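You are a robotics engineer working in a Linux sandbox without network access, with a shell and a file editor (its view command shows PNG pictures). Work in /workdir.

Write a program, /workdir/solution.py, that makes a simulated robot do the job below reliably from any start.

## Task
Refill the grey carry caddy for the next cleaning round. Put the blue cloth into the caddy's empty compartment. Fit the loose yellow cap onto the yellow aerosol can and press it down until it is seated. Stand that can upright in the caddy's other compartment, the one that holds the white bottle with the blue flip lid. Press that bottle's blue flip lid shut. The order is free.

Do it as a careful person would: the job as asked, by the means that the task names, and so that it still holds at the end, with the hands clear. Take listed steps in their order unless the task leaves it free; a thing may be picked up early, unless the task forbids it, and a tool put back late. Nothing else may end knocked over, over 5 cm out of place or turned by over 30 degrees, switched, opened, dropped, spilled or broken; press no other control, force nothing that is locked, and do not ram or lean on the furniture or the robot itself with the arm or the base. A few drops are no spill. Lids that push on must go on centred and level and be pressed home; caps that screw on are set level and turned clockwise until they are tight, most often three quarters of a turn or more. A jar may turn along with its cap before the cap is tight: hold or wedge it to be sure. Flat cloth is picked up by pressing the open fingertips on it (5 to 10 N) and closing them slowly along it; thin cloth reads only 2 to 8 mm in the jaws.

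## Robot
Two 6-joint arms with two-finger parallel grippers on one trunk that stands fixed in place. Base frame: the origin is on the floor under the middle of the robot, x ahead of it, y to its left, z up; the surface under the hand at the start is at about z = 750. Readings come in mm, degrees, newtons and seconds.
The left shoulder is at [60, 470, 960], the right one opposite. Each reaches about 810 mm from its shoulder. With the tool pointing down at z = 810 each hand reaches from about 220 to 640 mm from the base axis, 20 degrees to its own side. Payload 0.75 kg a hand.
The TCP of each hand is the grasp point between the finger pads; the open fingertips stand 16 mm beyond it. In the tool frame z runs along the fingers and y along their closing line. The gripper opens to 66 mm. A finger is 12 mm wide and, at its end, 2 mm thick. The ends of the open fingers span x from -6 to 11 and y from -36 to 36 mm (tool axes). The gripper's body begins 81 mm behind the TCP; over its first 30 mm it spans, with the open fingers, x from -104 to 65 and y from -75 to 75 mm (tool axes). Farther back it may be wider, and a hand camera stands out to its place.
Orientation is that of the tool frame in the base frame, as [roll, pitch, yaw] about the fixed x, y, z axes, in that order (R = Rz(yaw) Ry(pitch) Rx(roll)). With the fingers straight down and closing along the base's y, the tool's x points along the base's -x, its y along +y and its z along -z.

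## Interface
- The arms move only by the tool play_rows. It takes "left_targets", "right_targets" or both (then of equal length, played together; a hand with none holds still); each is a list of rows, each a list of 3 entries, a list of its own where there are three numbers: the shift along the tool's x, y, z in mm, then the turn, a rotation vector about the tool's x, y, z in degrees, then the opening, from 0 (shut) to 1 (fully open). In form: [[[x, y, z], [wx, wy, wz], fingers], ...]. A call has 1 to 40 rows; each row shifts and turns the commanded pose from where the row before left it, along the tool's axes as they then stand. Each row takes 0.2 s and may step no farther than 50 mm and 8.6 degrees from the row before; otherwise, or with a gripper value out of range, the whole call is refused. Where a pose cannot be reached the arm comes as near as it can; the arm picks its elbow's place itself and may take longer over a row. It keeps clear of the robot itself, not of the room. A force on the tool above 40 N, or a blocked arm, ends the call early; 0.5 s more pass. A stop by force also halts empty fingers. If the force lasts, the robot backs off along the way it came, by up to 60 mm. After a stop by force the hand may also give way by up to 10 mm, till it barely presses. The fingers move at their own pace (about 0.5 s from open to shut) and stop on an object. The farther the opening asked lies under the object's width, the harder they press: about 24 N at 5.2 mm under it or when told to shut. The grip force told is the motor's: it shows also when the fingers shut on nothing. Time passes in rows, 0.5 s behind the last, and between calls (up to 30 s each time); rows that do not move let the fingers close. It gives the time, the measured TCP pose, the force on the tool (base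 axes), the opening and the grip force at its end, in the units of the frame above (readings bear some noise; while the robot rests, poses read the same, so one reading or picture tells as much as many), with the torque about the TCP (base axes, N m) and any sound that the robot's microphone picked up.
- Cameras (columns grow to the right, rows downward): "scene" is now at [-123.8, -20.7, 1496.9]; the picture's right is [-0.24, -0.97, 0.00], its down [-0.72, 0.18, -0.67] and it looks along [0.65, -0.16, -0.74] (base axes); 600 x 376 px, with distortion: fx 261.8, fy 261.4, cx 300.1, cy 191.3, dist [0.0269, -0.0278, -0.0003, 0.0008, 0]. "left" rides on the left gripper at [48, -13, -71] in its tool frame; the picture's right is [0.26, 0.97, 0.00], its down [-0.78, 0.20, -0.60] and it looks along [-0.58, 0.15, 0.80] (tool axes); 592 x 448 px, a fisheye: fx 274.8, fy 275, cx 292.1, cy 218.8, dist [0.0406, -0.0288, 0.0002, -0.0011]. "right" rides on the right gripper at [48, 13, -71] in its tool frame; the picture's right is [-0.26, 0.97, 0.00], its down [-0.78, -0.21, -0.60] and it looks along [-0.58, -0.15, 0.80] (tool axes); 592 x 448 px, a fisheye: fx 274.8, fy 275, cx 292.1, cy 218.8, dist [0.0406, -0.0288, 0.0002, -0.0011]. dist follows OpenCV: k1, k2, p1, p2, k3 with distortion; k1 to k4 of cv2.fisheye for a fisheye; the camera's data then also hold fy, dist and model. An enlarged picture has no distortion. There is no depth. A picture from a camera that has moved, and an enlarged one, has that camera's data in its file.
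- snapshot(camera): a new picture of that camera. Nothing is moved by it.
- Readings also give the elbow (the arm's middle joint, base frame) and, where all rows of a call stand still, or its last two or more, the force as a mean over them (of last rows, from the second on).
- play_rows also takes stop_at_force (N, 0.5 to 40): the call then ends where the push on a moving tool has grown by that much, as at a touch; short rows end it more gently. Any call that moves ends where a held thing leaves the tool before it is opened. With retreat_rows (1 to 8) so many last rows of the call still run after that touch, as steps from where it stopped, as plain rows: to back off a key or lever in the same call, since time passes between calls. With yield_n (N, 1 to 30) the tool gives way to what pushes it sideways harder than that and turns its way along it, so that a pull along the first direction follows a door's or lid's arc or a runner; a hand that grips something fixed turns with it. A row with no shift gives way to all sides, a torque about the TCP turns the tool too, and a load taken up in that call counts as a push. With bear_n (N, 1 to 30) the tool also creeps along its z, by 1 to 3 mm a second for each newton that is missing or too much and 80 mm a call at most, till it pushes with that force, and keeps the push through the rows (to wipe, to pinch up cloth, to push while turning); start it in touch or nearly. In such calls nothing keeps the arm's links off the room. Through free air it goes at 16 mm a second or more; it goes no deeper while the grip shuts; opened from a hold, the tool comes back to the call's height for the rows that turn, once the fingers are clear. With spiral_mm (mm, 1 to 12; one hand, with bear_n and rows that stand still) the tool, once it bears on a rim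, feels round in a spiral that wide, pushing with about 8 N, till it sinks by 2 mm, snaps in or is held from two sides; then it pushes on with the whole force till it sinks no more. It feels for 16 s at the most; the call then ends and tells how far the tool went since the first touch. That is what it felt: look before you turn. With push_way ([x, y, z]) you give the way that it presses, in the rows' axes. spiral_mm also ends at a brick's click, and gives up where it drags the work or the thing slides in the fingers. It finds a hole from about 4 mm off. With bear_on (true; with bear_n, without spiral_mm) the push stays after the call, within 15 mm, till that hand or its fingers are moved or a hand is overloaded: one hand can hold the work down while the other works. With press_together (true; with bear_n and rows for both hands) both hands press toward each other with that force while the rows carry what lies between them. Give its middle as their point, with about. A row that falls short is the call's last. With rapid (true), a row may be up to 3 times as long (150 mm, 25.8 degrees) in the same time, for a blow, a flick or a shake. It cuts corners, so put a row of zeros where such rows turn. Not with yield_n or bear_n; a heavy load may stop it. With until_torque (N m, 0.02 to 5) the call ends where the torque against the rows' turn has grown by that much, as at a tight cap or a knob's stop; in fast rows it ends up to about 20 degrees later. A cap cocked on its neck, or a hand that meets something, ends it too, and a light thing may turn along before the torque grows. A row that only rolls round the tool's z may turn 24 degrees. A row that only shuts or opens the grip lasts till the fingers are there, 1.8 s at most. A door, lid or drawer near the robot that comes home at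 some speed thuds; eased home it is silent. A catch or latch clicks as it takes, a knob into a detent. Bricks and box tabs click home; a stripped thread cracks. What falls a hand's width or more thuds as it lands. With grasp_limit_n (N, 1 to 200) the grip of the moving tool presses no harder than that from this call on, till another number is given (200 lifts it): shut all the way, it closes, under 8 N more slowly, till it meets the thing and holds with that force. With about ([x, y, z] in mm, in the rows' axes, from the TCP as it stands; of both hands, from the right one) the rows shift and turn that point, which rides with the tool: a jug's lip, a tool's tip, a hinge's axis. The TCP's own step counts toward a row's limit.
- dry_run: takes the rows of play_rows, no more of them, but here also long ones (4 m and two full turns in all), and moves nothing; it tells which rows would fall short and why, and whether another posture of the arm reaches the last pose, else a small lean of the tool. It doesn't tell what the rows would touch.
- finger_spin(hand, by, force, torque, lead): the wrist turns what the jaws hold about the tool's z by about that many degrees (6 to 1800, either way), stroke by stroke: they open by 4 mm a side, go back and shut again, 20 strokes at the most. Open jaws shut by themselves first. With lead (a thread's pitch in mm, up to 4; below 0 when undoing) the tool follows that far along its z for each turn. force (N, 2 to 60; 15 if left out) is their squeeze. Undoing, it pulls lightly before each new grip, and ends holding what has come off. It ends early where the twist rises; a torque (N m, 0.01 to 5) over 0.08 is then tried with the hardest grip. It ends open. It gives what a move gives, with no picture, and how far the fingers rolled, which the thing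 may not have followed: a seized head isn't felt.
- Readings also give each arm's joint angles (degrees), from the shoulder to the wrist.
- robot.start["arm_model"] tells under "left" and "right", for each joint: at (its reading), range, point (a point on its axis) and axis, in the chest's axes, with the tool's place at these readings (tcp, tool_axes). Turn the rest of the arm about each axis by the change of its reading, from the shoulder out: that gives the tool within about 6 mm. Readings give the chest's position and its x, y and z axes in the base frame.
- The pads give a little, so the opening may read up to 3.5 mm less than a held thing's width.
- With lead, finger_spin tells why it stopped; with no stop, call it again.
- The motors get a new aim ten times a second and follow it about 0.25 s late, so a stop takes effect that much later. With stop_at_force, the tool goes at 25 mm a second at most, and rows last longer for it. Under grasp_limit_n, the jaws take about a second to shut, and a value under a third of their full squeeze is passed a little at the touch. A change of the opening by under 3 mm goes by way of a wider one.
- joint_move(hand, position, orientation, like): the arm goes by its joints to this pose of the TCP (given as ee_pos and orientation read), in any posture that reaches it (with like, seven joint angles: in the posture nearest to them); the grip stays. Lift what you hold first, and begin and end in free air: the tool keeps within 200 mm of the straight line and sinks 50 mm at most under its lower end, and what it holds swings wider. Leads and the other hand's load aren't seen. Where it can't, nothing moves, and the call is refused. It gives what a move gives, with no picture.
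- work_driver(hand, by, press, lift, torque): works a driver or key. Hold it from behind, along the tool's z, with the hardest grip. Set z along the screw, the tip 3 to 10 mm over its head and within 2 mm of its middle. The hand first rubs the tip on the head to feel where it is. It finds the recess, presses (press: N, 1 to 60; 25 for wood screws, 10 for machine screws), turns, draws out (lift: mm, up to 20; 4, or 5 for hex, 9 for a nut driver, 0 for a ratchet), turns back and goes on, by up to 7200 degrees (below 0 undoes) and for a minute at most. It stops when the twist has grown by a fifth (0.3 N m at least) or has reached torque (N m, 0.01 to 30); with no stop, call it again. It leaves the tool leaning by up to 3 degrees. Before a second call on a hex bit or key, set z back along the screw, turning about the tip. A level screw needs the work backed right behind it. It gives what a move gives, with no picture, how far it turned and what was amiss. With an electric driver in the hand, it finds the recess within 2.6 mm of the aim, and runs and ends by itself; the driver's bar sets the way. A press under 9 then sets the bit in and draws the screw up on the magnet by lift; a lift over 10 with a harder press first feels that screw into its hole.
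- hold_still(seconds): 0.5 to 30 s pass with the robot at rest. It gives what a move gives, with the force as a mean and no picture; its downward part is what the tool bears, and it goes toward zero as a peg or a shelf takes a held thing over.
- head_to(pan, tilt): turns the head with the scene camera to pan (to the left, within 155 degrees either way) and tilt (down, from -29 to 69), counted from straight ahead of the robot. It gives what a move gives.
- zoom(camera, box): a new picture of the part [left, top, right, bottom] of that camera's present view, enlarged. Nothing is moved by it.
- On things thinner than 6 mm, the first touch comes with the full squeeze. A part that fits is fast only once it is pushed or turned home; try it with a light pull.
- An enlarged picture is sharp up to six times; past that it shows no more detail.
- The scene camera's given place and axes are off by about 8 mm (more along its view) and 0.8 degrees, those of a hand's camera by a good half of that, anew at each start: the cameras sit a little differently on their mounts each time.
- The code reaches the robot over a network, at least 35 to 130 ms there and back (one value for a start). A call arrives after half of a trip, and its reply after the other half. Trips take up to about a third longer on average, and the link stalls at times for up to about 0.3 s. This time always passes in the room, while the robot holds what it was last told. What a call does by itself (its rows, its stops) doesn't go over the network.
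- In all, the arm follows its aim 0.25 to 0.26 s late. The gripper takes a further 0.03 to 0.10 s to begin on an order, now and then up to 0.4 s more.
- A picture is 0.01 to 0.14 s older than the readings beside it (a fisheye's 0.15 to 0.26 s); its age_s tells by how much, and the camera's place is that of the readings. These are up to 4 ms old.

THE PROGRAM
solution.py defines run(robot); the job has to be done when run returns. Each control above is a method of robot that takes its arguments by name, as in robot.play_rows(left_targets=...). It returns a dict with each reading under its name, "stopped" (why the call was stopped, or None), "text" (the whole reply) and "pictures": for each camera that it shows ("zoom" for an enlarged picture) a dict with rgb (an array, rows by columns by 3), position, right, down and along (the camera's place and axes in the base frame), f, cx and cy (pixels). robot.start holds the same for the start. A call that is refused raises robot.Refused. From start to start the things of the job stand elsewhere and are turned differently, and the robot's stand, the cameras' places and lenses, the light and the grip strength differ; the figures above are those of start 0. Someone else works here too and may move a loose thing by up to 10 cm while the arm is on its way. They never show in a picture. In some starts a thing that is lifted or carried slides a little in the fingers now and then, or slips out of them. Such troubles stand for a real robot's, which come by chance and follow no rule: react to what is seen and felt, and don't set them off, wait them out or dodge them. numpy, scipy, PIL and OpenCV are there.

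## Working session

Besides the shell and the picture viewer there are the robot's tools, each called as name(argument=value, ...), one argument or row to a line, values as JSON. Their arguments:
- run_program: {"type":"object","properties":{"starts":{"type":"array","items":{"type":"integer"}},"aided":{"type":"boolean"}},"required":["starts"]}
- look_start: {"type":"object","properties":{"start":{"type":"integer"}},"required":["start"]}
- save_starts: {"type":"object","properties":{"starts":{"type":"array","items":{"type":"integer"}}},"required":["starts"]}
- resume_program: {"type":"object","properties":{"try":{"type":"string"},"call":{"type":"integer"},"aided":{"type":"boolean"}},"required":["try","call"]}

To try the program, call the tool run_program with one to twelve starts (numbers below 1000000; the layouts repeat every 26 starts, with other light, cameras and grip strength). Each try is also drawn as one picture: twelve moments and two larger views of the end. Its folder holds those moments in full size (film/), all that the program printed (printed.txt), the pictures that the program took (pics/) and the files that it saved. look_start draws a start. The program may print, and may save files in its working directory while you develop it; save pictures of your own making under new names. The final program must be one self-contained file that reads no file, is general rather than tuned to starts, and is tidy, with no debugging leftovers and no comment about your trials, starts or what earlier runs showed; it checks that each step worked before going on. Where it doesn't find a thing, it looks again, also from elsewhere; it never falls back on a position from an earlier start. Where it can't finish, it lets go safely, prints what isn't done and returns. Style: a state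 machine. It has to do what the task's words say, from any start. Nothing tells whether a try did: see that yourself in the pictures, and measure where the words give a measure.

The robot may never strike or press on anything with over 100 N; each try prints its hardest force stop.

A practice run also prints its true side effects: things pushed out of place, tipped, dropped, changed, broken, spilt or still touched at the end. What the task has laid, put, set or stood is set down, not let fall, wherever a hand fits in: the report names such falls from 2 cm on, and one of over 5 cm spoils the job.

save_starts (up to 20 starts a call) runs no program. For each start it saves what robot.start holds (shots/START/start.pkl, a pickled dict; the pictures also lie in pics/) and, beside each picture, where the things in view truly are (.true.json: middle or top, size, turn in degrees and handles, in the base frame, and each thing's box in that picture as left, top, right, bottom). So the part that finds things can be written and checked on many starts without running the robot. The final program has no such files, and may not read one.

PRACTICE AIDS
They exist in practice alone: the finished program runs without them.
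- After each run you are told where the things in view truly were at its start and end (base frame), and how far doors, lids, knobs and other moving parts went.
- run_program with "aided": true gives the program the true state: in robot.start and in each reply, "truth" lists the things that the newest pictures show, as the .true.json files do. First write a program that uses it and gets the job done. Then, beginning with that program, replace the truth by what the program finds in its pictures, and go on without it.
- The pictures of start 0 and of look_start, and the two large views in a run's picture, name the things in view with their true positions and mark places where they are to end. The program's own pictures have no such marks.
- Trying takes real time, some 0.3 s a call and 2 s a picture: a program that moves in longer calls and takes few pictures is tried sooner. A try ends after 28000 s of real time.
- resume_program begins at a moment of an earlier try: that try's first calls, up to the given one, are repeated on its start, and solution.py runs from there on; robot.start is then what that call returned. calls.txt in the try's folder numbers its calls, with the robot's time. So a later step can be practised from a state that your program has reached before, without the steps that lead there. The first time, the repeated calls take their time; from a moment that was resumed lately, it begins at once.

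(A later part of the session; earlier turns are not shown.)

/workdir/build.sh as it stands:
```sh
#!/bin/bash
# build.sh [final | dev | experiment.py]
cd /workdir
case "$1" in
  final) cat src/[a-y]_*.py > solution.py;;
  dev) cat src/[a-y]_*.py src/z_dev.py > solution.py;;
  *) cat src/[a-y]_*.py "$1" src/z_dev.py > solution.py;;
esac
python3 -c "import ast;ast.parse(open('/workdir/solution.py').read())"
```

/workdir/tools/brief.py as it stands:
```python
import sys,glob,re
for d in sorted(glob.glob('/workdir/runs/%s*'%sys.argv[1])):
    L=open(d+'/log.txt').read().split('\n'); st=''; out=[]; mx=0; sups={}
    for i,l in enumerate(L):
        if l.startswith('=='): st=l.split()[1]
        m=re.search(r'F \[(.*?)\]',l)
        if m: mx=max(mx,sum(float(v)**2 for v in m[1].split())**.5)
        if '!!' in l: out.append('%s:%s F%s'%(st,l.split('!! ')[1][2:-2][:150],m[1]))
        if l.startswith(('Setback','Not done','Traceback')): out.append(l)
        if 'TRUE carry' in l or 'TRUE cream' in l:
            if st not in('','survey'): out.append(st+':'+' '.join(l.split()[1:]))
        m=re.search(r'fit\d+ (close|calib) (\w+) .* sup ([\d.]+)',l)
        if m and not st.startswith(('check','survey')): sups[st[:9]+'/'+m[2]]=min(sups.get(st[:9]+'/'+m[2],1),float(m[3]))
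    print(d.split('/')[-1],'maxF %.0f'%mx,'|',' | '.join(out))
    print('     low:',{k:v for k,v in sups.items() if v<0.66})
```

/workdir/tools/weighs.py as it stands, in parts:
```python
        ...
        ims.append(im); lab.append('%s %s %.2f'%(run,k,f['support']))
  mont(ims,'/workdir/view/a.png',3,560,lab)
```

```bash
cd /workdir && python3 tools/brief.py 036 | cut -c1-330; awk '/== pick_cap/,/== bring_cap/' runs/036_start780010/log.txt | cut -c1-200 | grep -v -E "fit[0-9]+ wide" | head -50; awk '/== fit_cap/,/== stand_can/' runs/036_start780010/log.txt | cut -c1-200 | grep -v -E "fit[0-9]+ wide|plan_can" | tail -48
```

```text
036_start104 maxF 25 | shut_lid:heard: click F7 2 6 | fit_cap:heard: snap F 5 -3 18
     low: {'pick_can/capped_can': 0.61, 'stand_can/capped_can': 0.56}
036_start130006 maxF 26 | shut_lid:heard: click F15  0  2 | fit_cap:heard: snap F 2 -1 14
     low: {'pick_can/capped_can': 0.62, 'stand_can/capped_can': 0.45}
036_start13003 maxF 29 | shut_lid:heard: click F 4 -1  5 | fit_cap:heard: snap F 0 -2 21
     low: {'pick_can/capped_can': 0.55, 'stand_can/capped_can': 0.53}
036_start1301 maxF 26 | shut_lid:heard: click F 4 -1  5 | fit_cap:heard: snap F 8 -8 18
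     low: {'pick_can/capped_can': 0.61, 'stand_can/capped_can': 0.57}
036_start260007 maxF 25 | shut_lid:heard: click F8 2 5 | fit_cap:heard: snap F 0 -1 20
     low: {'pick_can/capped_can': 0.6, 'stand_can/capped_can': 0.57}
036_start26004 maxF 25 | shut_lid:heard: click F0 0 5 | fit_cap:heard: snap F 0 -1 12
     low: {'pick_cap/fingers': 0.61, 'pick_can/capped_can': 0.29, 'stand_can/capped_can': 0.52, 'stand_can/seated_cap': 0.63}
036_start2602 maxF 30 | shut_lid:heard: click F 4 -1  2 | fit_cap:heard: snap F 4 -8 12
     low: {'pick_can/capped_can': 0.46, 'stand_can/capped_can': 0.56}
036_start390008 maxF 26 | shut_lid:heard: click F7 0 4 | fit_cap:heard: snap F 2 -2 19
     low: {'pick_can/capped_can': 0.62}
036_start520009 maxF 28 | shut_lid:heard: click F4 0 6 | fit_cap:heard: snap F 0 -1 17
     low: {'pick_can/capped_can': 0.64}
036_start52005 maxF 23 | shut_lid:heard: click F9 1 5 | fit_cap:heard: snap F 2 -2 19 | Setback in pick_can: the capped can has shifted in the fingers.
     low: {'pick_can/capped_can': 0.59, 'stand_can/capped_can': 0.62}
036_start780010 maxF 31 | shut_lid:heard: click F7 0 4 | Setback in pick_cap: the cap is now 20 mm from where it was seen. | fit_cap:heard: snap F 6 -5 16 | Setback in pick_can: the capped can is now 45 mm from where it was seen.
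     low: {'pick_can/capped_can': 0.46, 'stand_can/capped_can': 0.42, 'stand_can/seated_cap': 0.62}
036_start910011 maxF 29 | shut_lid:heard: click F9 1 4 | fit_cap:heard: snap F 2 -4 17
     low: {'pick_can/capped_can': 0.51, 'stand_can/capped_can': 0.55}
== pick_cap 88s
   chose [-76.6   8. ] merit 56.0
   #63 98s l14 [386.8, 302.8, 1017.0] [-180    7  104] F [-12   6  -5] g 66.0  
      fit30 calib fingers [-1.6  6.1  7.1] tilt [-0.1  0.1 -0. ] sup 0.84 vis 0.99 moved [0.4 0.1 1.1]
      fit32 close cap [416.3 171.7 763.1] tilt [  -0.9   -7.2 -151.3] sup 0.73 vis 1.00 moved [-1.4  3.   8. ]
   #68 104s l11 [412.2, 210.2, 904.5] [-179   13  104] F [-12   8   0] g 66.0  
      fit34 close cap [418.1 208.5 756.8] tilt [   0.5   -3.8 -151.4] sup 0.71 vis 1.00 moved [-0.2 -0.   0.8]
Setback in pick_cap: the cap is now 20 mm from where it was seen.
== recover 104s
== survey 104s
   #71 106s l2 [410.9, 209.3, 904.5] [180  16 104] F [14 -9 -1] g 66.0  
   #72 108s l7 [410.9, 210.2, 1020.4] [-180   16  104] F [ 0  1 -9] g 66.0  
   #73 111s l15 [278.5, 496.7, 1136.2] [-180    2  180] F [6 0 0] g 66.0  
      fit35 close caddy [ 421.9 -148.7  749.8] tilt [-0.   0.  -0.4] sup 0.79 vis 1.00 moved [-0.   0.1 -0.2]
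== check_lid 111s
   -> None {'caddy': array([ 421.9, -148.7,  750. ]), 'top': array([ 478. , -258.8,  961.8]), 'can': array([325.8, 107.6, 750. ]), 'cap': array([407.8, 212. , 750. ])} 0
== check_cloth 111s
      cloth in 541 out 0  
   -> None {'caddy': array([ 421.9, -148.7,  750. ]), 'top': array([ 478. , -258.8,  961.8]), 'can': array([325.8, 107.6, 750. ]), 'cap': array([407.8, 212. , 750. ])} 0
== check_can 111s
      fit40 close capped_can [326.2 107.6 747.5] tilt [ 0.1 -0.5  0. ] sup 0.48 vis 1.00 moved [ 1.4  0.8 -2.2]
      fit42 close can [326.4 107.5 747.3] tilt [-0.  -0.4  0.3] sup 0.73 vis 1.00 moved [ 1.2  0.8 -1.5]
      fit44 close cap [407.8 211.9 747.2] tilt [ 0.1 -0.1 -0. ] sup 0.82 vis 1.00 moved [ 1.4  0.2 -1.9]
      fit46 close cap [428.3 219.9 773.8] tilt [ 115.9   21.6 -115.6] sup 0.56 vis 1.00 moved [ 1.3  1.  -1.8]
      fit47 close cap [382.3 200.8 774.8] tilt [-18.3  88.7  18.3] sup 0.42 vis 1.00 moved [ 1.1  0.4 -1.5]
      fit48 close cap [403.8 210.3 799.6] tilt [180.    0.    0.1] sup 0.50 vis 1.00 moved [ 1.1  0.3 -1.1]
   -> pick_cap {'caddy': array([ 421.9, -148.7,  750. ]), 'top': array([ 478. , -258.8,  961.8]), 'can': array([325.7, 107.6, 750. ]), 'cap': array([407.8, 211.9, 750. ])} 0
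== pick_cap 111s
   chose [-76.6   8. ] merit 56.0
   #89 121s l13 [388.2, 303.7, 1014.0] [-180    7  103] F [-12   7  -4] g 66.0  
      fit50 close cap [416.6 172.9 764.7] tilt [  -1.9   -7.8 -143.6] sup 0.68 vis 1.00 moved [-2.3  4.   8.4]
      fit51 close cap [416.2 174.1 768.1] tilt [  -2.1  -10.5 -142.5] sup 0.78 vis 1.00 moved [-1.6  2.6  3.6]
   #93 126s l11 [410.1, 224.8, 907.7] [-179   16  103] F [ 3 -1  6] g 66.0  
      fit53 close cap [420.5 217.3 757.5] tilt [   1.6   -0.2 -142.9] sup 0.77 vis 1.00 moved [-0.2  0.4  1.1]
   #96 129s l6 [418.7, 221.5, 839.2] [180  16 104] F [ 3 -1  6] g 66.0  
      fit55 close cap [420.9 219.2 756.2] tilt [   0.3    0.2 -142.9] sup 0.74 vis 1.00 moved [ 0.   0.2 -0.2]
   #99 132s l6 [421.9, 218.4, 795.5] [180  16 103] F [-10   6   5] g 66.0  
      fit56 close cap [423.  219.4 756.8] tilt [   0.    -0.  -142.9] sup 0.66 vis 0.90 moved [2.3 0.5 0.6]
   #101 133s l2 [423.8, 217.6, 796.9] [180  16 104] F [-12   6   3] g 66.0  
   #102 134s l2 [424.3, 217.5, 797.0] [179  16 104] F [-8  5  3] g 55.3  
   #103 135s l1 [424.6, 217.5, 796.9] [179  16 104] F [-10   5   2] g 55.0  
   #104 139s l16 [424.7, 216.6, 1029.1] [179  16 104] F [-1  1 -9] g 55.0  
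      fit57 close cap [422.8 218.3 989.2] tilt [   0.2    1.3 -142.8] sup 0.90 vis 0.77 moved [-0.3 -0.4  0.2]
      weigh slide 0.2 0.87 0.90 0.89 0.89
== bring_cap 139s
      fit67 close caddy [ 421.9 -148.7  749.8] tilt [-0.   0.  -0.4] sup 0.78 vis 1.00 moved [-0.  -0.  -0.2]
== check_lid 185s
   -> None {'caddy': array([ 421.9, -148.7,  750. ]), 'top': array([ 478.2, -258.8,  961.7]), 'can': array([329. , 105.6, 758.4]), 'cap': array([407.8, 211.9, 750. ])} 0
== check_cloth 185s
      cloth in 533 out 0  
   -> None {'caddy': array([ 421.9, -148.7,  750. ]), 'top': array([ 478.2, -258.8,  961.7]), 'can': array([329. , 105.6, 758.4]), 'cap': array([407.8, 211.9, 750. ])} 0
== check_can 185s
      fit72 close capped_can [325.3 107.3 749.2] tilt [ 0.1 -0.3  0.3] sup 0.76 vis 1.00 moved [ 0.6  0.8 -0.6]
      fit73 close seated_cap [323.7 107.7 750.5] tilt [ 0.2 -0.2  0.3] sup 0.84 vis 1.00 moved [-1.7  0.4  1.3]
   -> pick_can {'caddy': array([ 421.9, -148.7,  750. ]), 'top': array([ 478.2, -258.8,  961.7]), 'can': array([324.8, 107.2, 750. ]), 'cap': array([407.8, 211.9, 750. ])} 0
== pick_can 185s
   chose [-100   70] merit 105.4
   #145 193s l22 [349.2, 222.7, 1008.1] [-179   69   82] F [3 1 7] g 66.0  
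      fit75 close capped_can [390.7  99.4 777.1] tilt [   7.6   -8.8 -170.4] sup 0.78 vis 0.72 moved [-0.8  7.9  8. ]
Setback in pick_can: the capped can is now 45 mm from where it was seen.
== recover 193s
== survey 193s
   #148 202s l22 [275.8, 497.5, 1130.7] [-179    0  180] F [ 2 -2 -7] g 66.0  
      fit76 close caddy [ 422.  -148.7  749.8] tilt [-0.   0.  -0.4] sup 0.77 vis 1.00 moved [ 0.1 -0.  -0.2]
== check_lid 202s
   -> None {'caddy': array([ 422. , -148.7,  750. ]), 'top': array([ 478.1, -258.8,  961.7]), 'can': array([324.8, 107.2, 750. ]), 'cap': array([407.8, 211.9, 750. ])} 0
== check_cloth 202s
      cloth in 547 out 0  
   -> None {'caddy': array([ 422. , -148.7,  750. ]), 'top': array([ 478.1, -258.8,  961.7]), 'can': array([324.8, 107.2, 750. ]), 'cap': array([407.8, 211.9, 750. ])} 0
== check_can 202s
      fit81 close capped_can [325.4 107.3 749.1] tilt [ 0.1 -0.3  0. ] sup 0.72 vis 1.00 moved [ 1.1  0.7 -0.7]
      fit82 close seated_cap [323.8 107.8 750.3] tilt [ 0.2 -0.2  0. ] sup 0.84 vis 1.00 moved [-1.6  0.5  1.2]
   -> pick_can {'caddy': array([ 422. , -148.7,  750. ]), 'top': array([ 478.1, -258.8,  961.7]), 'can': array([324.8, 107.2, 750. ]), 'cap': array([407.8, 211.9, 750. ])} 0
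== pick_can 202s
   chose [-100   70] merit 105.3
   #156 211s l22 [348.0, 221.3, 1008.2] [-179   70   80] F [4 2 6] g 66.0  
      fit84 close capped_can [390.7  98.7 777.4] tilt [   7.4   -9.  -168.5] sup 0.72 vis 0.71 moved [-0.8  8.   9.1]
      fit85 close capped_can [393.4 102.9 741.3] tilt [   7.6   -4.2 -171.3] sup 0.46 vis 0.71 moved [-2.  -8.1  4. ]
      fit86 close capped_can [390.7  98.9 777.4] tilt [   6.8   -9.1 -163.7] sup 0.79 vis 0.71 moved [11.9 15.6  5.6]
   #161 218s l6 [388.6, 231.1, 955.2] [157  73  58] F [-12   0   2] g 66.0  
      fit88 close capped_can [373.5 128.1 755.9] tilt [   0.7    3.5 -164. ] sup 0.74 vis 0.76 moved [-0.1  0.9 -0. ]
   #164 221s l5 [385.1, 183.7, 936.0] [162  71  63] F [-10   6   4] g 66.0  
      fit90 close capped_can [365.6 120.6 760. ] tilt [  -0.6    0.1 -163.9] sup 0.74 vis 0.75 moved [-0.2  0.5 -0. ]
   #167 224s l9 [368.8, 124.9, 911.2] [161  71  62] F [-10   7   5] g 66.0  
   #168 225s l2 [368.9, 123.5, 911.7] [163  71  64] F [-3  3 -7] g 66.0  
      fit91 close capped_can [362.8 115.3 761.8] tilt [  -0.1    0.  -163.9] sup 0.47 vis 0.75 moved [-4.  -5.3  1.9]
   #170 227s l2 [365.5, 119.2, 913.3] [161  71  62] F [12 -4 -8] g 66.0  
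   #171 229s l2 [364.7, 118.8, 913.8] [161  71  62] F [11 -5 -2] g 55.4  
   #172 230s l1 [364.5, 118.9, 913.8] [161  71  62] F [ 4 -3 -2] g 55.2  
   #173 232s l11 [363.3, 118.7, 1053.4] [163  71  63] F [  0   0 -13] g 55.1  
      fit92 close capped_can [356.8 110.5 902.2] tilt [  -3.5   -2.2 -164.2] sup 0.61 vis 0.71 moved [-3.4 -5.5  0.8]
      weigh slide 0.0 0.61
== stand_can 232s
```

View /workdir/runs/036_start780010/film.png

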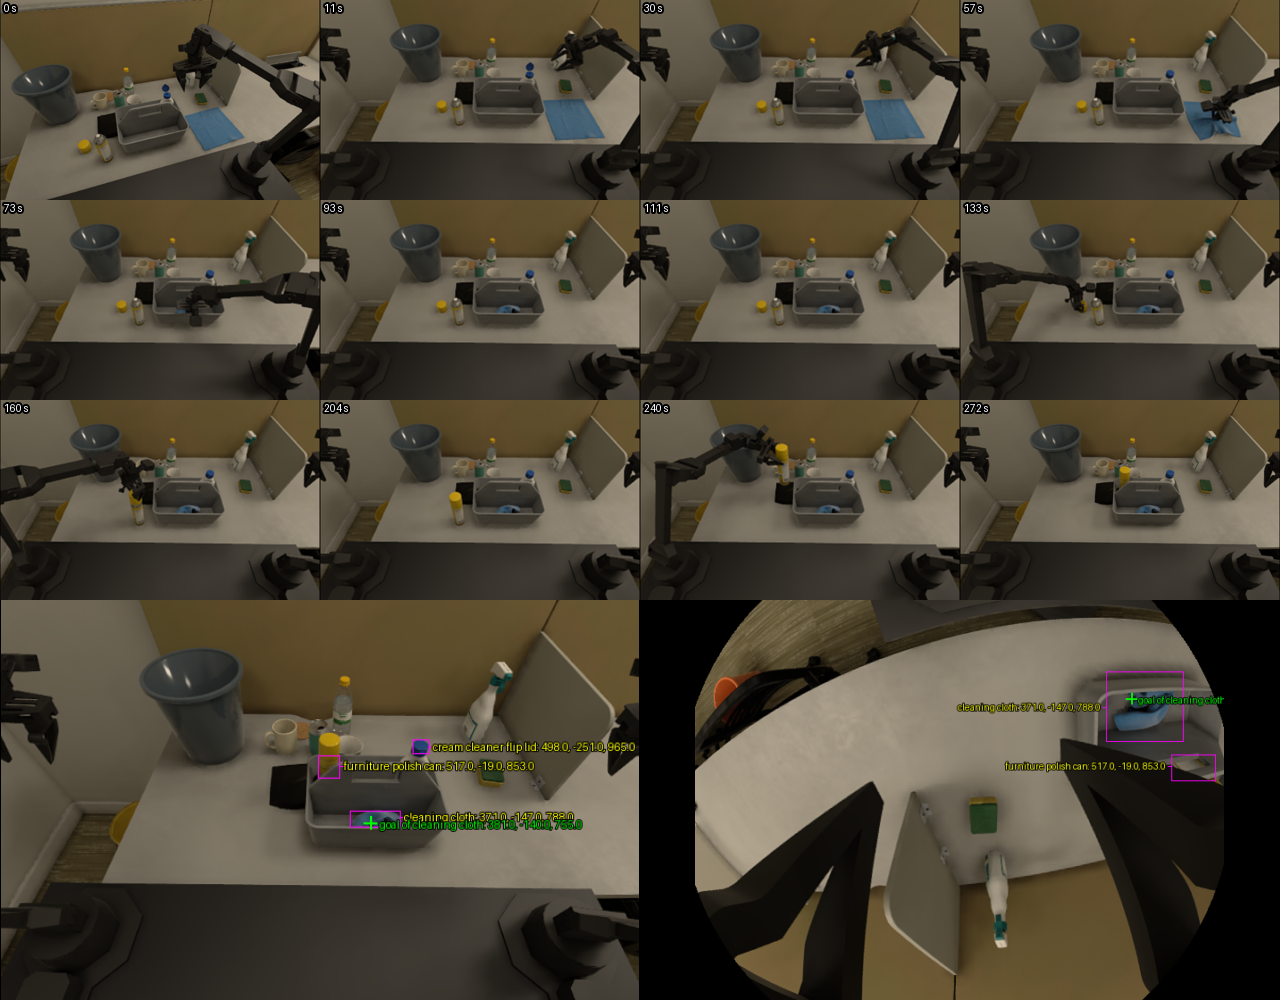

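```bash
cd /workdir && ./build.sh final && grep -n -E "open\(|pickle|truth|import " solution.py && md5sum solution.py && cp solution.py bak/final_037.py && wc -l solution.py
```

```text
8:from contextlib import suppress
10:import cv2
11:import numpy as np
12:from scipy.spatial import cKDTree
13:from scipy.spatial.transform import Rotation
6ae9c5d4fbe4ca509898c897d17aba90  solution.py
1795 solution.py
```

run_program(
  starts=[142,533,2614,7815,18216,39017,65018,104019,312020,468021,650022,988023],
)

```text
start 142: the program ran to its end; ended at 235 s after 162 calls; force stops 0; side effects: none; picture: runs/037_start142/film.png
truly, at the start (base frame, mm): cleaning cloth middle [320.0, -502.0, 753.0], its own corners [[182.0, -382.0, 753.0], [199.0, -638.0, 753.0], [457.0, -622.0, 754.0], [440.0, -365.0, 755.0]], 100% lying open; caddy top [331.0, -140.0, 755.0], turned -90.0 degrees; furniture polish can middle [281.0, 232.0, 847.0], turned -38.0 degrees; cream cleaner flip lid middle [482.0, -251.0, 977.0], turned to 120.0 degrees (shut 0.0, open 150.0); cream cleaner middle [448.0, -250.0, 857.0], turned -90.0 degrees; carry caddy middle [390.0, -140.0, 856.0], turned -90.0 degrees; lid middle [370.0, 220.0, 776.0], turned -90.0 degrees; spare bin bag middle [508.0, 75.0, 761.0]
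truly, at the end (base frame, mm): cleaning cloth middle [326.0, -132.0, 791.0], its own corners [[281.0, -159.0, 757.0], [371.0, -207.0, 759.0], [333.0, -67.0, 761.0], [283.0, -103.0, 762.0]], 21% lying open; caddy top [332.0, -140.0, 755.0], turned -90.0 degrees; furniture polish can middle [462.0, -26.0, 852.0], turned -29.0 degrees; cream cleaner flip lid middle [448.0, -251.0, 965.0], turned to -0.0 degrees (shut 0.0, open 150.0); cream cleaner middle [448.0, -251.0, 857.0], turned -90.0 degrees
truly, parts that move: cream cleaner flip lid turns from 0 (shut) to 150 (open) degrees: 120 at the start, -0 to 120 on the way, -0 at the end; spray bottle trigger turns from 0 (shut) to 20 (open) degrees: -0 at the start, -0 to -0 on the way, -0 at the end

start 533: the program ran to its end; ended at 222 s after 172 calls; force stops 0; side effects: none; picture: runs/037_start533/film.png
truly, at the start (base frame, mm): cleaning cloth middle [320.0, -452.0, 753.0], its own corners [[182.0, -332.0, 753.0], [199.0, -588.0, 753.0], [457.0, -572.0, 754.0], [440.0, -315.0, 755.0]], 100% lying open; caddy top [331.0, -90.0, 755.0], turned -90.0 degrees; furniture polish can middle [352.0, 148.0, 847.0], turned -29.0 degrees; cream cleaner flip lid middle [482.0, -201.0, 976.0], turned to 120.1 degrees (shut 0.0, open 150.0); cream cleaner middle [448.0, -200.0, 857.0], turned -90.0 degrees; carry caddy middle [390.0, -90.0, 856.0], turned -90.0 degrees; lid middle [370.0, 270.0, 776.0], turned -90.0 degrees
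truly, at the end (base frame, mm): cleaning cloth middle [330.0, -98.0, 785.0], its own corners [[295.0, -155.0, 757.0], [370.0, -155.0, 758.0], [327.0, -46.0, 760.0], [283.0, -74.0, 761.0]], 19% lying open; caddy top [332.0, -90.0, 754.0], turned -90.0 degrees; furniture polish can middle [464.0, 27.0, 852.0], turned -38.0 degrees; cream cleaner flip lid middle [448.0, -201.0, 964.0], turned to -0.0 degrees (shut 0.0, open 150.0)
truly, parts that move: cream cleaner flip lid turns from 0 (shut) to 150 (open) degrees: 120.1 at the start, -0 to 120.1 on the way, -0 at the end; spray bottle trigger turns from 0 (shut) to 20 (open) degrees: -0 at the start, -0 to -0 on the way, -0 at the end

start 2614: the program ran to its end; ended at 288 s after 210 calls; force stops 0; side effects: none; picture: runs/037_start2614/film.png
truly, at the start (base frame, mm): cleaning cloth middle [320.0, -402.0, 753.0], its own corners [[182.0, -282.0, 753.0], [199.0, -538.0, 753.0], [457.0, -522.0, 754.0], [440.0, -265.0, 755.0]], 100% lying open; caddy top [331.0, -40.0, 755.0], turned -90.0 degrees; furniture polish can middle [260.0, 230.0, 847.0], turned -84.0 degrees; cream cleaner flip lid middle [482.0, -151.0, 977.0], turned to 120.0 degrees (shut 0.0, open 150.0); cream cleaner middle [448.0, -150.0, 857.0], turned -90.0 degrees; carry caddy middle [390.0, -40.0, 856.0], turned -90.0 degrees; lid middle [370.0, 320.0, 776.0], turned -90.0 degrees
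truly, at the end (base frame, mm): cleaning cloth middle [326.0, -70.0, 787.0], its own corners [[307.0, -134.0, 757.0], [364.0, -126.0, 757.0], [382.0, -51.0, 759.0], [282.0, -48.0, 780.0]], 19% lying open; furniture polish can middle [460.0, 75.0, 852.0], turned -94.0 degrees; cream cleaner flip lid middle [448.0, -151.0, 965.0], turned to -0.0 degrees (shut 0.0, open 150.0)
truly, parts that move: cream cleaner flip lid turns from 0 (shut) to 150 (open) degrees: 120 at the start, -0 to 120 on the way, -0 at the end; spray bottle trigger turns from 0 (shut) to 20 (open) degrees: -0 at the start, -0 to -0 on the way, -0 at the end
Setback in pick_can: the capped can has shifted in the fingers.

start 7815: the program ran to its end; ended at 234 s after 173 calls; force stops 0; side effects: none; picture: runs/037_start7815/film.png
truly, at the start (base frame, mm): cleaning cloth middle [370.0, -402.0, 753.0], its own corners [[232.0, -282.0, 753.0], [249.0, -538.0, 753.0], [507.0, -522.0, 754.0], [490.0, -265.0, 755.0]], 100% lying open; caddy top [381.0, -40.0, 755.0], turned -90.0 degrees; furniture polish can middle [227.0, 172.0, 847.0], turned 98.0 degrees; cream cleaner flip lid middle [532.0, -151.0, 977.0], turned to 120.0 degrees (shut 0.0, open 150.0); cream cleaner middle [498.0, -150.0, 857.0], turned -90.0 degrees; carry caddy middle [440.0, -40.0, 856.0], turned -90.0 degrees
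truly, at the end (base frame, mm): cleaning cloth middle [365.0, -110.0, 786.0], its own corners [[381.0, -185.0, 757.0], [411.0, -173.0, 757.0], [383.0, -130.0, 757.0], [319.0, -36.0, 853.0]], 21% lying open; furniture polish can middle [504.0, 77.0, 852.0], turned 98.0 degrees; cream cleaner flip lid middle [497.0, -151.0, 964.0], turned to -0.0 degrees (shut 0.0, open 150.0)
truly, parts that move: cream cleaner flip lid turns from 0 (shut) to 150 (open) degrees: 120 at the start, -0 to 120 on the way, -0 at the end; spray bottle trigger turns from 0 (shut) to 20 (open) degrees: -0 at the start, -0 to -0 on the way, -0 at the end

start 18216: the program ran to its end; ended at 243 s after 167 calls; force stops 0; side effects: none; picture: runs/037_start18216/film.png
truly, at the start (base frame, mm): cleaning cloth middle [320.0, -452.0, 753.0], its own corners [[183.0, -332.0, 753.0], [200.0, -588.0, 753.0], [457.0, -572.0, 754.0], [440.0, -315.0, 755.0]], 100% lying open; caddy top [331.0, -90.0, 755.0], turned -90.0 degrees; furniture polish can middle [243.0, 262.0, 847.0], turned 156.0 degrees; cream cleaner flip lid middle [482.0, -201.0, 977.0], turned to 120.0 degrees (shut 0.0, open 150.0); cream cleaner middle [448.0, -200.0, 857.0], turned -90.0 degrees; carry caddy middle [390.0, -90.0, 856.0], turned -90.0 degrees; lid middle [370.0, 270.0, 776.0], turned -90.0 degrees; spare bin bag middle [508.0, 125.0, 761.0]
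truly, at the end (base frame, mm): cleaning cloth middle [322.0, -101.0, 790.0], its own corners [[293.0, -192.0, 757.0], [363.0, -122.0, 758.0], [356.0, -100.0, 757.0], [295.0, -93.0, 757.0]], 20% lying open; caddy top [332.0, -90.0, 755.0], turned -90.0 degrees; furniture polish can middle [459.0, 28.0, 852.0], turned 163.0 degrees; cream cleaner flip lid middle [448.0, -201.0, 964.0], turned to -0.0 degrees (shut 0.0, open 150.0)
truly, parts that move: cream cleaner flip lid turns from 0 (shut) to 150 (open) degrees: 120 at the start, -0 to 120 on the way, -0 at the end; spray bottle trigger turns from 0 (shut) to 20 (open) degrees: -0 at the start, -0 to -0 on the way, -0 at the end

start 39017: the program ran to its end; ended at 230 s after 166 calls; force stops 0; side effects: none; picture: runs/037_start39017/film.png
truly, at the start (base frame, mm): cleaning cloth middle [320.0, -452.0, 753.0], its own corners [[183.0, -332.0, 753.0], [200.0, -588.0, 753.0], [457.0, -572.0, 754.0], [440.0, -315.0, 755.0]], 100% lying open; caddy top [331.0, -90.0, 755.0], turned -90.0 degrees; furniture polish can middle [254.0, 321.0, 847.0], turned 113.0 degrees; cream cleaner flip lid middle [482.0, -201.0, 977.0], turned to 120.0 degrees (shut 0.0, open 150.0); carry caddy middle [390.0, -90.0, 856.0], turned -90.0 degrees; cream cleaner middle [448.0, -200.0, 857.0], turned -90.0 degrees; lid middle [370.0, 270.0, 776.0], turned -90.0 degrees
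truly, at the end (base frame, mm): cleaning cloth middle [334.0, -90.0, 786.0], its own corners [[299.0, -110.0, 757.0], [373.0, -136.0, 758.0], [381.0, -40.0, 766.0], [319.0, -42.0, 762.0]], 20% lying open; caddy top [332.0, -90.0, 755.0], turned -90.0 degrees; furniture polish can middle [459.0, 25.0, 852.0], turned 119.0 degrees; cream cleaner flip lid middle [448.0, -201.0, 965.0], turned to -0.0 degrees (shut 0.0, open 150.0)
truly, parts that move: cream cleaner flip lid turns from 0 (shut) to 150 (open) degrees: 120 at the start, -0 to 120 on the way, -0 at the end; spray bottle trigger turns from 0 (shut) to 20 (open) degrees: -0 at the start, -0 to -0 on the way, -0 at the end

start 65018: the program ran to its end; ended at 241 s after 171 calls; force stops 0; side effects: none; picture: runs/037_start65018/film.png
truly, at the start (base frame, mm): cleaning cloth middle [320.0, -402.0, 753.0], its own corners [[183.0, -282.0, 753.0], [200.0, -538.0, 753.0], [457.0, -522.0, 754.0], [440.0, -265.0, 755.0]], 100% lying open; caddy top [331.0, -40.0, 755.0], turned -90.0 degrees; furniture polish can middle [334.0, 236.0, 847.0], turned 19.0 degrees; cream cleaner flip lid middle [482.0, -151.0, 977.0], turned to 120.0 degrees (shut 0.0, open 150.0); cream cleaner middle [448.0, -150.0, 857.0], turned -90.0 degrees; carry caddy middle [390.0, -40.0, 856.0], turned -90.0 degrees; lid middle [370.0, 320.0, 776.0], turned -90.0 degrees
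truly, at the end (base frame, mm): cleaning cloth middle [324.0, -71.0, 787.0], its own corners [[308.0, -56.0, 757.0], [352.0, -108.0, 760.0], [381.0, -25.0, 761.0], [298.0, -21.0, 757.0]], 20% lying open; caddy top [332.0, -40.0, 754.0], turned -90.0 degrees; furniture polish can middle [457.0, 76.0, 852.0], turned -15.0 degrees; cream cleaner flip lid middle [448.0, -151.0, 964.0], turned to -0.0 degrees (shut 0.0, open 150.0)
truly, parts that move: cream cleaner flip lid turns from 0 (shut) to 150 (open) degrees: 120 at the start, -0 to 120 on the way, -0 at the end; spray bottle trigger turns from 0 (shut) to 20 (open) degrees: -0 at the start, -0 to -0 on the way, -0 at the end

start 104019: the program ran to its end; ended at 223 s after 167 calls; force stops 0; side effects: none; picture: runs/037_start104019/film.png
truly, at the start (base frame, mm): cleaning cloth middle [370.0, -452.0, 753.0], its own corners [[232.0, -332.0, 753.0], [249.0, -588.0, 753.0], [507.0, -572.0, 754.0], [490.0, -315.0, 755.0]], 100% lying open; caddy top [381.0, -90.0, 755.0], turned -90.0 degrees; furniture polish can middle [271.0, 298.0, 847.0], turned 70.0 degrees; cream cleaner flip lid middle [532.0, -201.0, 977.0], turned to 120.0 degrees (shut 0.0, open 150.0); carry caddy middle [440.0, -90.0, 856.0], turned -90.0 degrees; cream cleaner middle [498.0, -200.0, 857.0], turned -90.0 degrees; lid middle [420.0, 270.0, 776.0], turned -90.0 degrees
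truly, at the end (base frame, mm): cleaning cloth middle [374.0, -127.0, 785.0], its own corners [[331.0, -181.0, 758.0], [353.0, -157.0, 757.0], [424.0, -113.0, 758.0], [330.0, -166.0, 770.0]], 21% lying open; caddy top [382.0, -90.0, 755.0], turned -90.0 degrees; furniture polish can middle [513.0, 25.0, 852.0], turned 76.0 degrees; cream cleaner flip lid middle [498.0, -201.0, 965.0], turned to -0.0 degrees (shut 0.0, open 150.0)
truly, parts that move: cream cleaner flip lid turns from 0 (shut) to 150 (open) degrees: 120 at the start, -0 to 120 on the way, -0 at the end; spray bottle trigger turns from 0 (shut) to 20 (open) degrees: -0 at the start, -0 to -0 on the way, -0 at the end

start 312020: the program ran to its end; ended at 234 s after 173 calls; force stops 0; side effects: none; picture: runs/037_start312020/film.png
truly, at the start (base frame, mm): cleaning cloth middle [370.0, -452.0, 753.0], its own corners [[232.0, -332.0, 753.0], [249.0, -588.0, 753.0], [507.0, -572.0, 754.0], [490.0, -315.0, 755.0]], 100% lying open; caddy top [381.0, -90.0, 755.0], turned -90.0 degrees; furniture polish can middle [245.0, 117.0, 847.0], turned 94.0 degrees; cream cleaner flip lid middle [532.0, -201.0, 977.0], turned to 120.0 degrees (shut 0.0, open 150.0); cream cleaner middle [498.0, -200.0, 857.0], turned -90.0 degrees; carry caddy middle [440.0, -90.0, 856.0], turned -90.0 degrees; lid middle [420.0, 270.0, 776.0], turned -90.0 degrees
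truly, at the end (base frame, mm): cleaning cloth middle [373.0, -125.0, 787.0], its own corners [[359.0, -140.0, 757.0], [415.0, -153.0, 757.0], [402.0, -95.0, 759.0], [371.0, -42.0, 760.0]], 20% lying open; furniture polish can middle [504.0, 27.0, 852.0], turned 108.0 degrees; cream cleaner flip lid middle [498.0, -201.0, 964.0], turned to -0.0 degrees (shut 0.0, open 150.0)
truly, parts that move: cream cleaner flip lid turns from 0 (shut) to 150 (open) degrees: 120 at the start, -0 to 120 on the way, -0 at the end; spray bottle trigger turns from 0 (shut) to 20 (open) degrees: -0 at the start, -0 to -0 on the way, -0 at the end

start 468021: the program ran to its end; ended at 236 s after 174 calls; force stops 0; side effects: none; picture: runs/037_start468021/film.png
truly, at the start (base frame, mm): cleaning cloth middle [320.0, -452.0, 753.0], its own corners [[183.0, -332.0, 753.0], [200.0, -588.0, 753.0], [457.0, -572.0, 754.0], [440.0, -315.0, 755.0]], 100% lying open; caddy top [331.0, -90.0, 755.0], turned -90.0 degrees; furniture polish can middle [348.0, 177.0, 847.0], turned -104.0 degrees; cream cleaner flip lid middle [482.0, -201.0, 977.0], turned to 120.0 degrees (shut 0.0, open 150.0); cream cleaner middle [448.0, -200.0, 857.0], turned -90.0 degrees; carry caddy middle [390.0, -90.0, 856.0], turned -90.0 degrees; lid middle [370.0, 270.0, 776.0], turned -90.0 degrees; spare bin bag middle [508.0, 125.0, 761.0]
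truly, at the end (base frame, mm): cleaning cloth middle [321.0, -105.0, 787.0], its own corners [[321.0, -190.0, 758.0], [349.0, -120.0, 758.0], [347.0, -118.0, 763.0], [308.0, -40.0, 759.0]], 24% lying open; caddy top [332.0, -90.0, 754.0], turned -90.0 degrees; furniture polish can middle [458.0, 30.0, 852.0], turned -120.0 degrees; cream cleaner flip lid middle [448.0, -201.0, 964.0], turned to -0.0 degrees (shut 0.0, open 150.0)
truly, parts that move: cream cleaner flip lid turns from 0 (shut) to 150 (open) degrees: 120 at the start, -0 to 120 on the way, -0 at the end; spray bottle trigger turns from 0 (shut) to 20 (open) degrees: -0 at the start, -0 to -0 on the way, -0 at the end

start 650022: the program ran to its end; ended at 230 s after 174 calls; force stops 0; side effects: none; picture: runs/037_start650022/film.png
truly, at the start (base frame, mm): cleaning cloth middle [320.0, -402.0, 753.0], its own corners [[183.0, -282.0, 753.0], [200.0, -538.0, 753.0], [457.0, -522.0, 754.0], [440.0, -265.0, 755.0]], 100% lying open; caddy top [332.0, -40.0, 755.0], turned -90.0 degrees; furniture polish can middle [384.0, 242.0, 847.0], turned -12.0 degrees; cream cleaner flip lid middle [482.0, -151.0, 977.0], turned to 120.0 degrees (shut 0.0, open 150.0); cream cleaner middle [449.0, -151.0, 857.0], turned -90.0 degrees; carry caddy middle [390.0, -40.0, 856.0], turned -90.0 degrees; lid middle [370.0, 320.0, 776.0], turned -90.0 degrees
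truly, at the end (base frame, mm): cleaning cloth middle [325.0, -82.0, 788.0], its own corners [[297.0, -45.0, 757.0], [372.0, -131.0, 757.0], [342.0, -32.0, 763.0], [324.0, -63.0, 757.0]], 19% lying open; caddy top [332.0, -40.0, 754.0], turned -90.0 degrees; furniture polish can middle [465.0, 78.0, 852.0], turned -46.0 degrees; cream cleaner flip lid middle [448.0, -151.0, 964.0], turned to -0.0 degrees (shut 0.0, open 150.0)
truly, parts that move: cream cleaner flip lid turns from 0 (shut) to 150 (open) degrees: 120 at the start, -0 to 120 on the way, -0 at the end; spray bottle trigger turns from 0 (shut) to 20 (open) degrees: -0 at the start, -0 to -0 on the way, -0 at the end

start 988023: the program ran to its end; ended at 233 s after 170 calls; force stops 0; side effects: none; picture: runs/037_start988023/film.png
truly, at the start (base frame, mm): cleaning cloth middle [370.0, -402.0, 753.0], its own corners [[232.0, -282.0, 753.0], [249.0, -538.0, 753.0], [507.0, -522.0, 754.0], [490.0, -265.0, 755.0]], 100% lying open; caddy top [381.0, -40.0, 755.0], turned -90.0 degrees; furniture polish can middle [246.0, 210.0, 847.0], turned -27.0 degrees; cream cleaner flip lid middle [532.0, -151.0, 977.0], turned to 120.0 degrees (shut 0.0, open 150.0); cream cleaner middle [498.0, -150.0, 857.0], turned -90.0 degrees; carry caddy middle [440.0, -40.0, 856.0], turned -90.0 degrees; lid middle [420.0, 320.0, 776.0], turned -90.0 degrees
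truly, at the end (base frame, mm): cleaning cloth middle [373.0, -101.0, 785.0], its own corners [[353.0, -191.0, 757.0], [417.0, -167.0, 758.0], [386.0, -137.0, 763.0], [327.0, 7.0, 800.0]], 21% lying open; furniture polish can middle [512.0, 74.0, 852.0], turned -4.0 degrees; cream cleaner flip lid middle [498.0, -151.0, 964.0], turned to -0.0 degrees (shut 0.0, open 150.0)
truly, parts that move: cream cleaner flip lid turns from 0 (shut) to 150 (open) degrees: 120 at the start, -0 to 120 on the way, -0 at the end; spray bottle trigger turns from 0 (shut) to 20 (open) degrees: -0 at the start, -0 to -0 on the way, -0 at the end
```

```bash
cd /workdir && ls runs/037_start142 runs/037_start142/film && head -5 runs/037_start142/calls.txt | cut -c1-200 && for d in runs/037_*; do echo $d snap=$(grep -c -i snap\\b $d/calls.txt) click=$(grep -c -i click $d/calls.txt) thud=$(grep -c -i thud $d/calls.txt) $(cat $d/printed.txt | head -3); done; ls runs/037_start142/pics | tail -8
```

```text
runs/037_start142:
calls.txt
film
film.png
pics
printed.txt
solution.py

runs/037_start142/film:
00_0s.png
01_14s.png
02_27s.png
03_47s.png
04_64s.png
05_92s.png
06_105s.png
07_125s.png
08_153s.png
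09_181s.png
10_202s.png
11_235s.png
1 3.1 s play_rows
2 7.4 s play_rows
3 8.7 s head_to
4 8.7 s snapshot
5 9.6 s zoom
runs/037_start104019 snap=0 click=0 thud=0
runs/037_start142 snap=0 click=0 thud=0
runs/037_start18216 snap=0 click=0 thud=0
runs/037_start2614 snap=0 click=0 thud=0 Setback in pick_can: the capped can has shifted in the fingers.
runs/037_start312020 snap=0 click=0 thud=0
runs/037_start39017 snap=0 click=0 thud=0
runs/037_start468021 snap=0 click=0 thud=0
runs/037_start533 snap=0 click=0 thud=0
runs/037_start650022 snap=0 click=0 thud=0
runs/037_start65018 snap=0 click=0 thud=0
runs/037_start7815 snap=0 click=0 thud=0
runs/037_start988023 snap=0 click=0 thud=0
187_zoom.json
187_zoom.png
188_zoom.json
188_zoom.png
189_zoom.json
189_zoom.png
190_zoom.json
190_zoom.png
```

```bash
cd /workdir && python3 - <<'E'
import glob,cv2,numpy as np,os
tiles=[]
for d in sorted(glob.glob('runs/037_*')):
    f=cv2.imread(d+'/film.png')[600:,:640]
    a=cv2.resize(f[90:270,220:490],(324,216),interpolation=cv2.INTER_CUBIC)
    z=cv2.imread(sorted(glob.glob(d+'/pics/*_zoom.png'))[-1]); h,w=z.shape[:2]
    s=min(h,w); z=cv2.resize(z[(h-s)//2:(h+s)//2,(w-s)//2:(w+s)//2],(216,216))
    t=np.hstack([a,z]); cv2.putText(t,d.split('start')[1],(4,16),0,.55,(0,0,255),2); tiles.append(t)
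cv2.imwrite('view/a.png',np.vstack([np.hstack(tiles[i:i+3]) for i in range(0,12,3)]))
E
```

```text
(no output)
```

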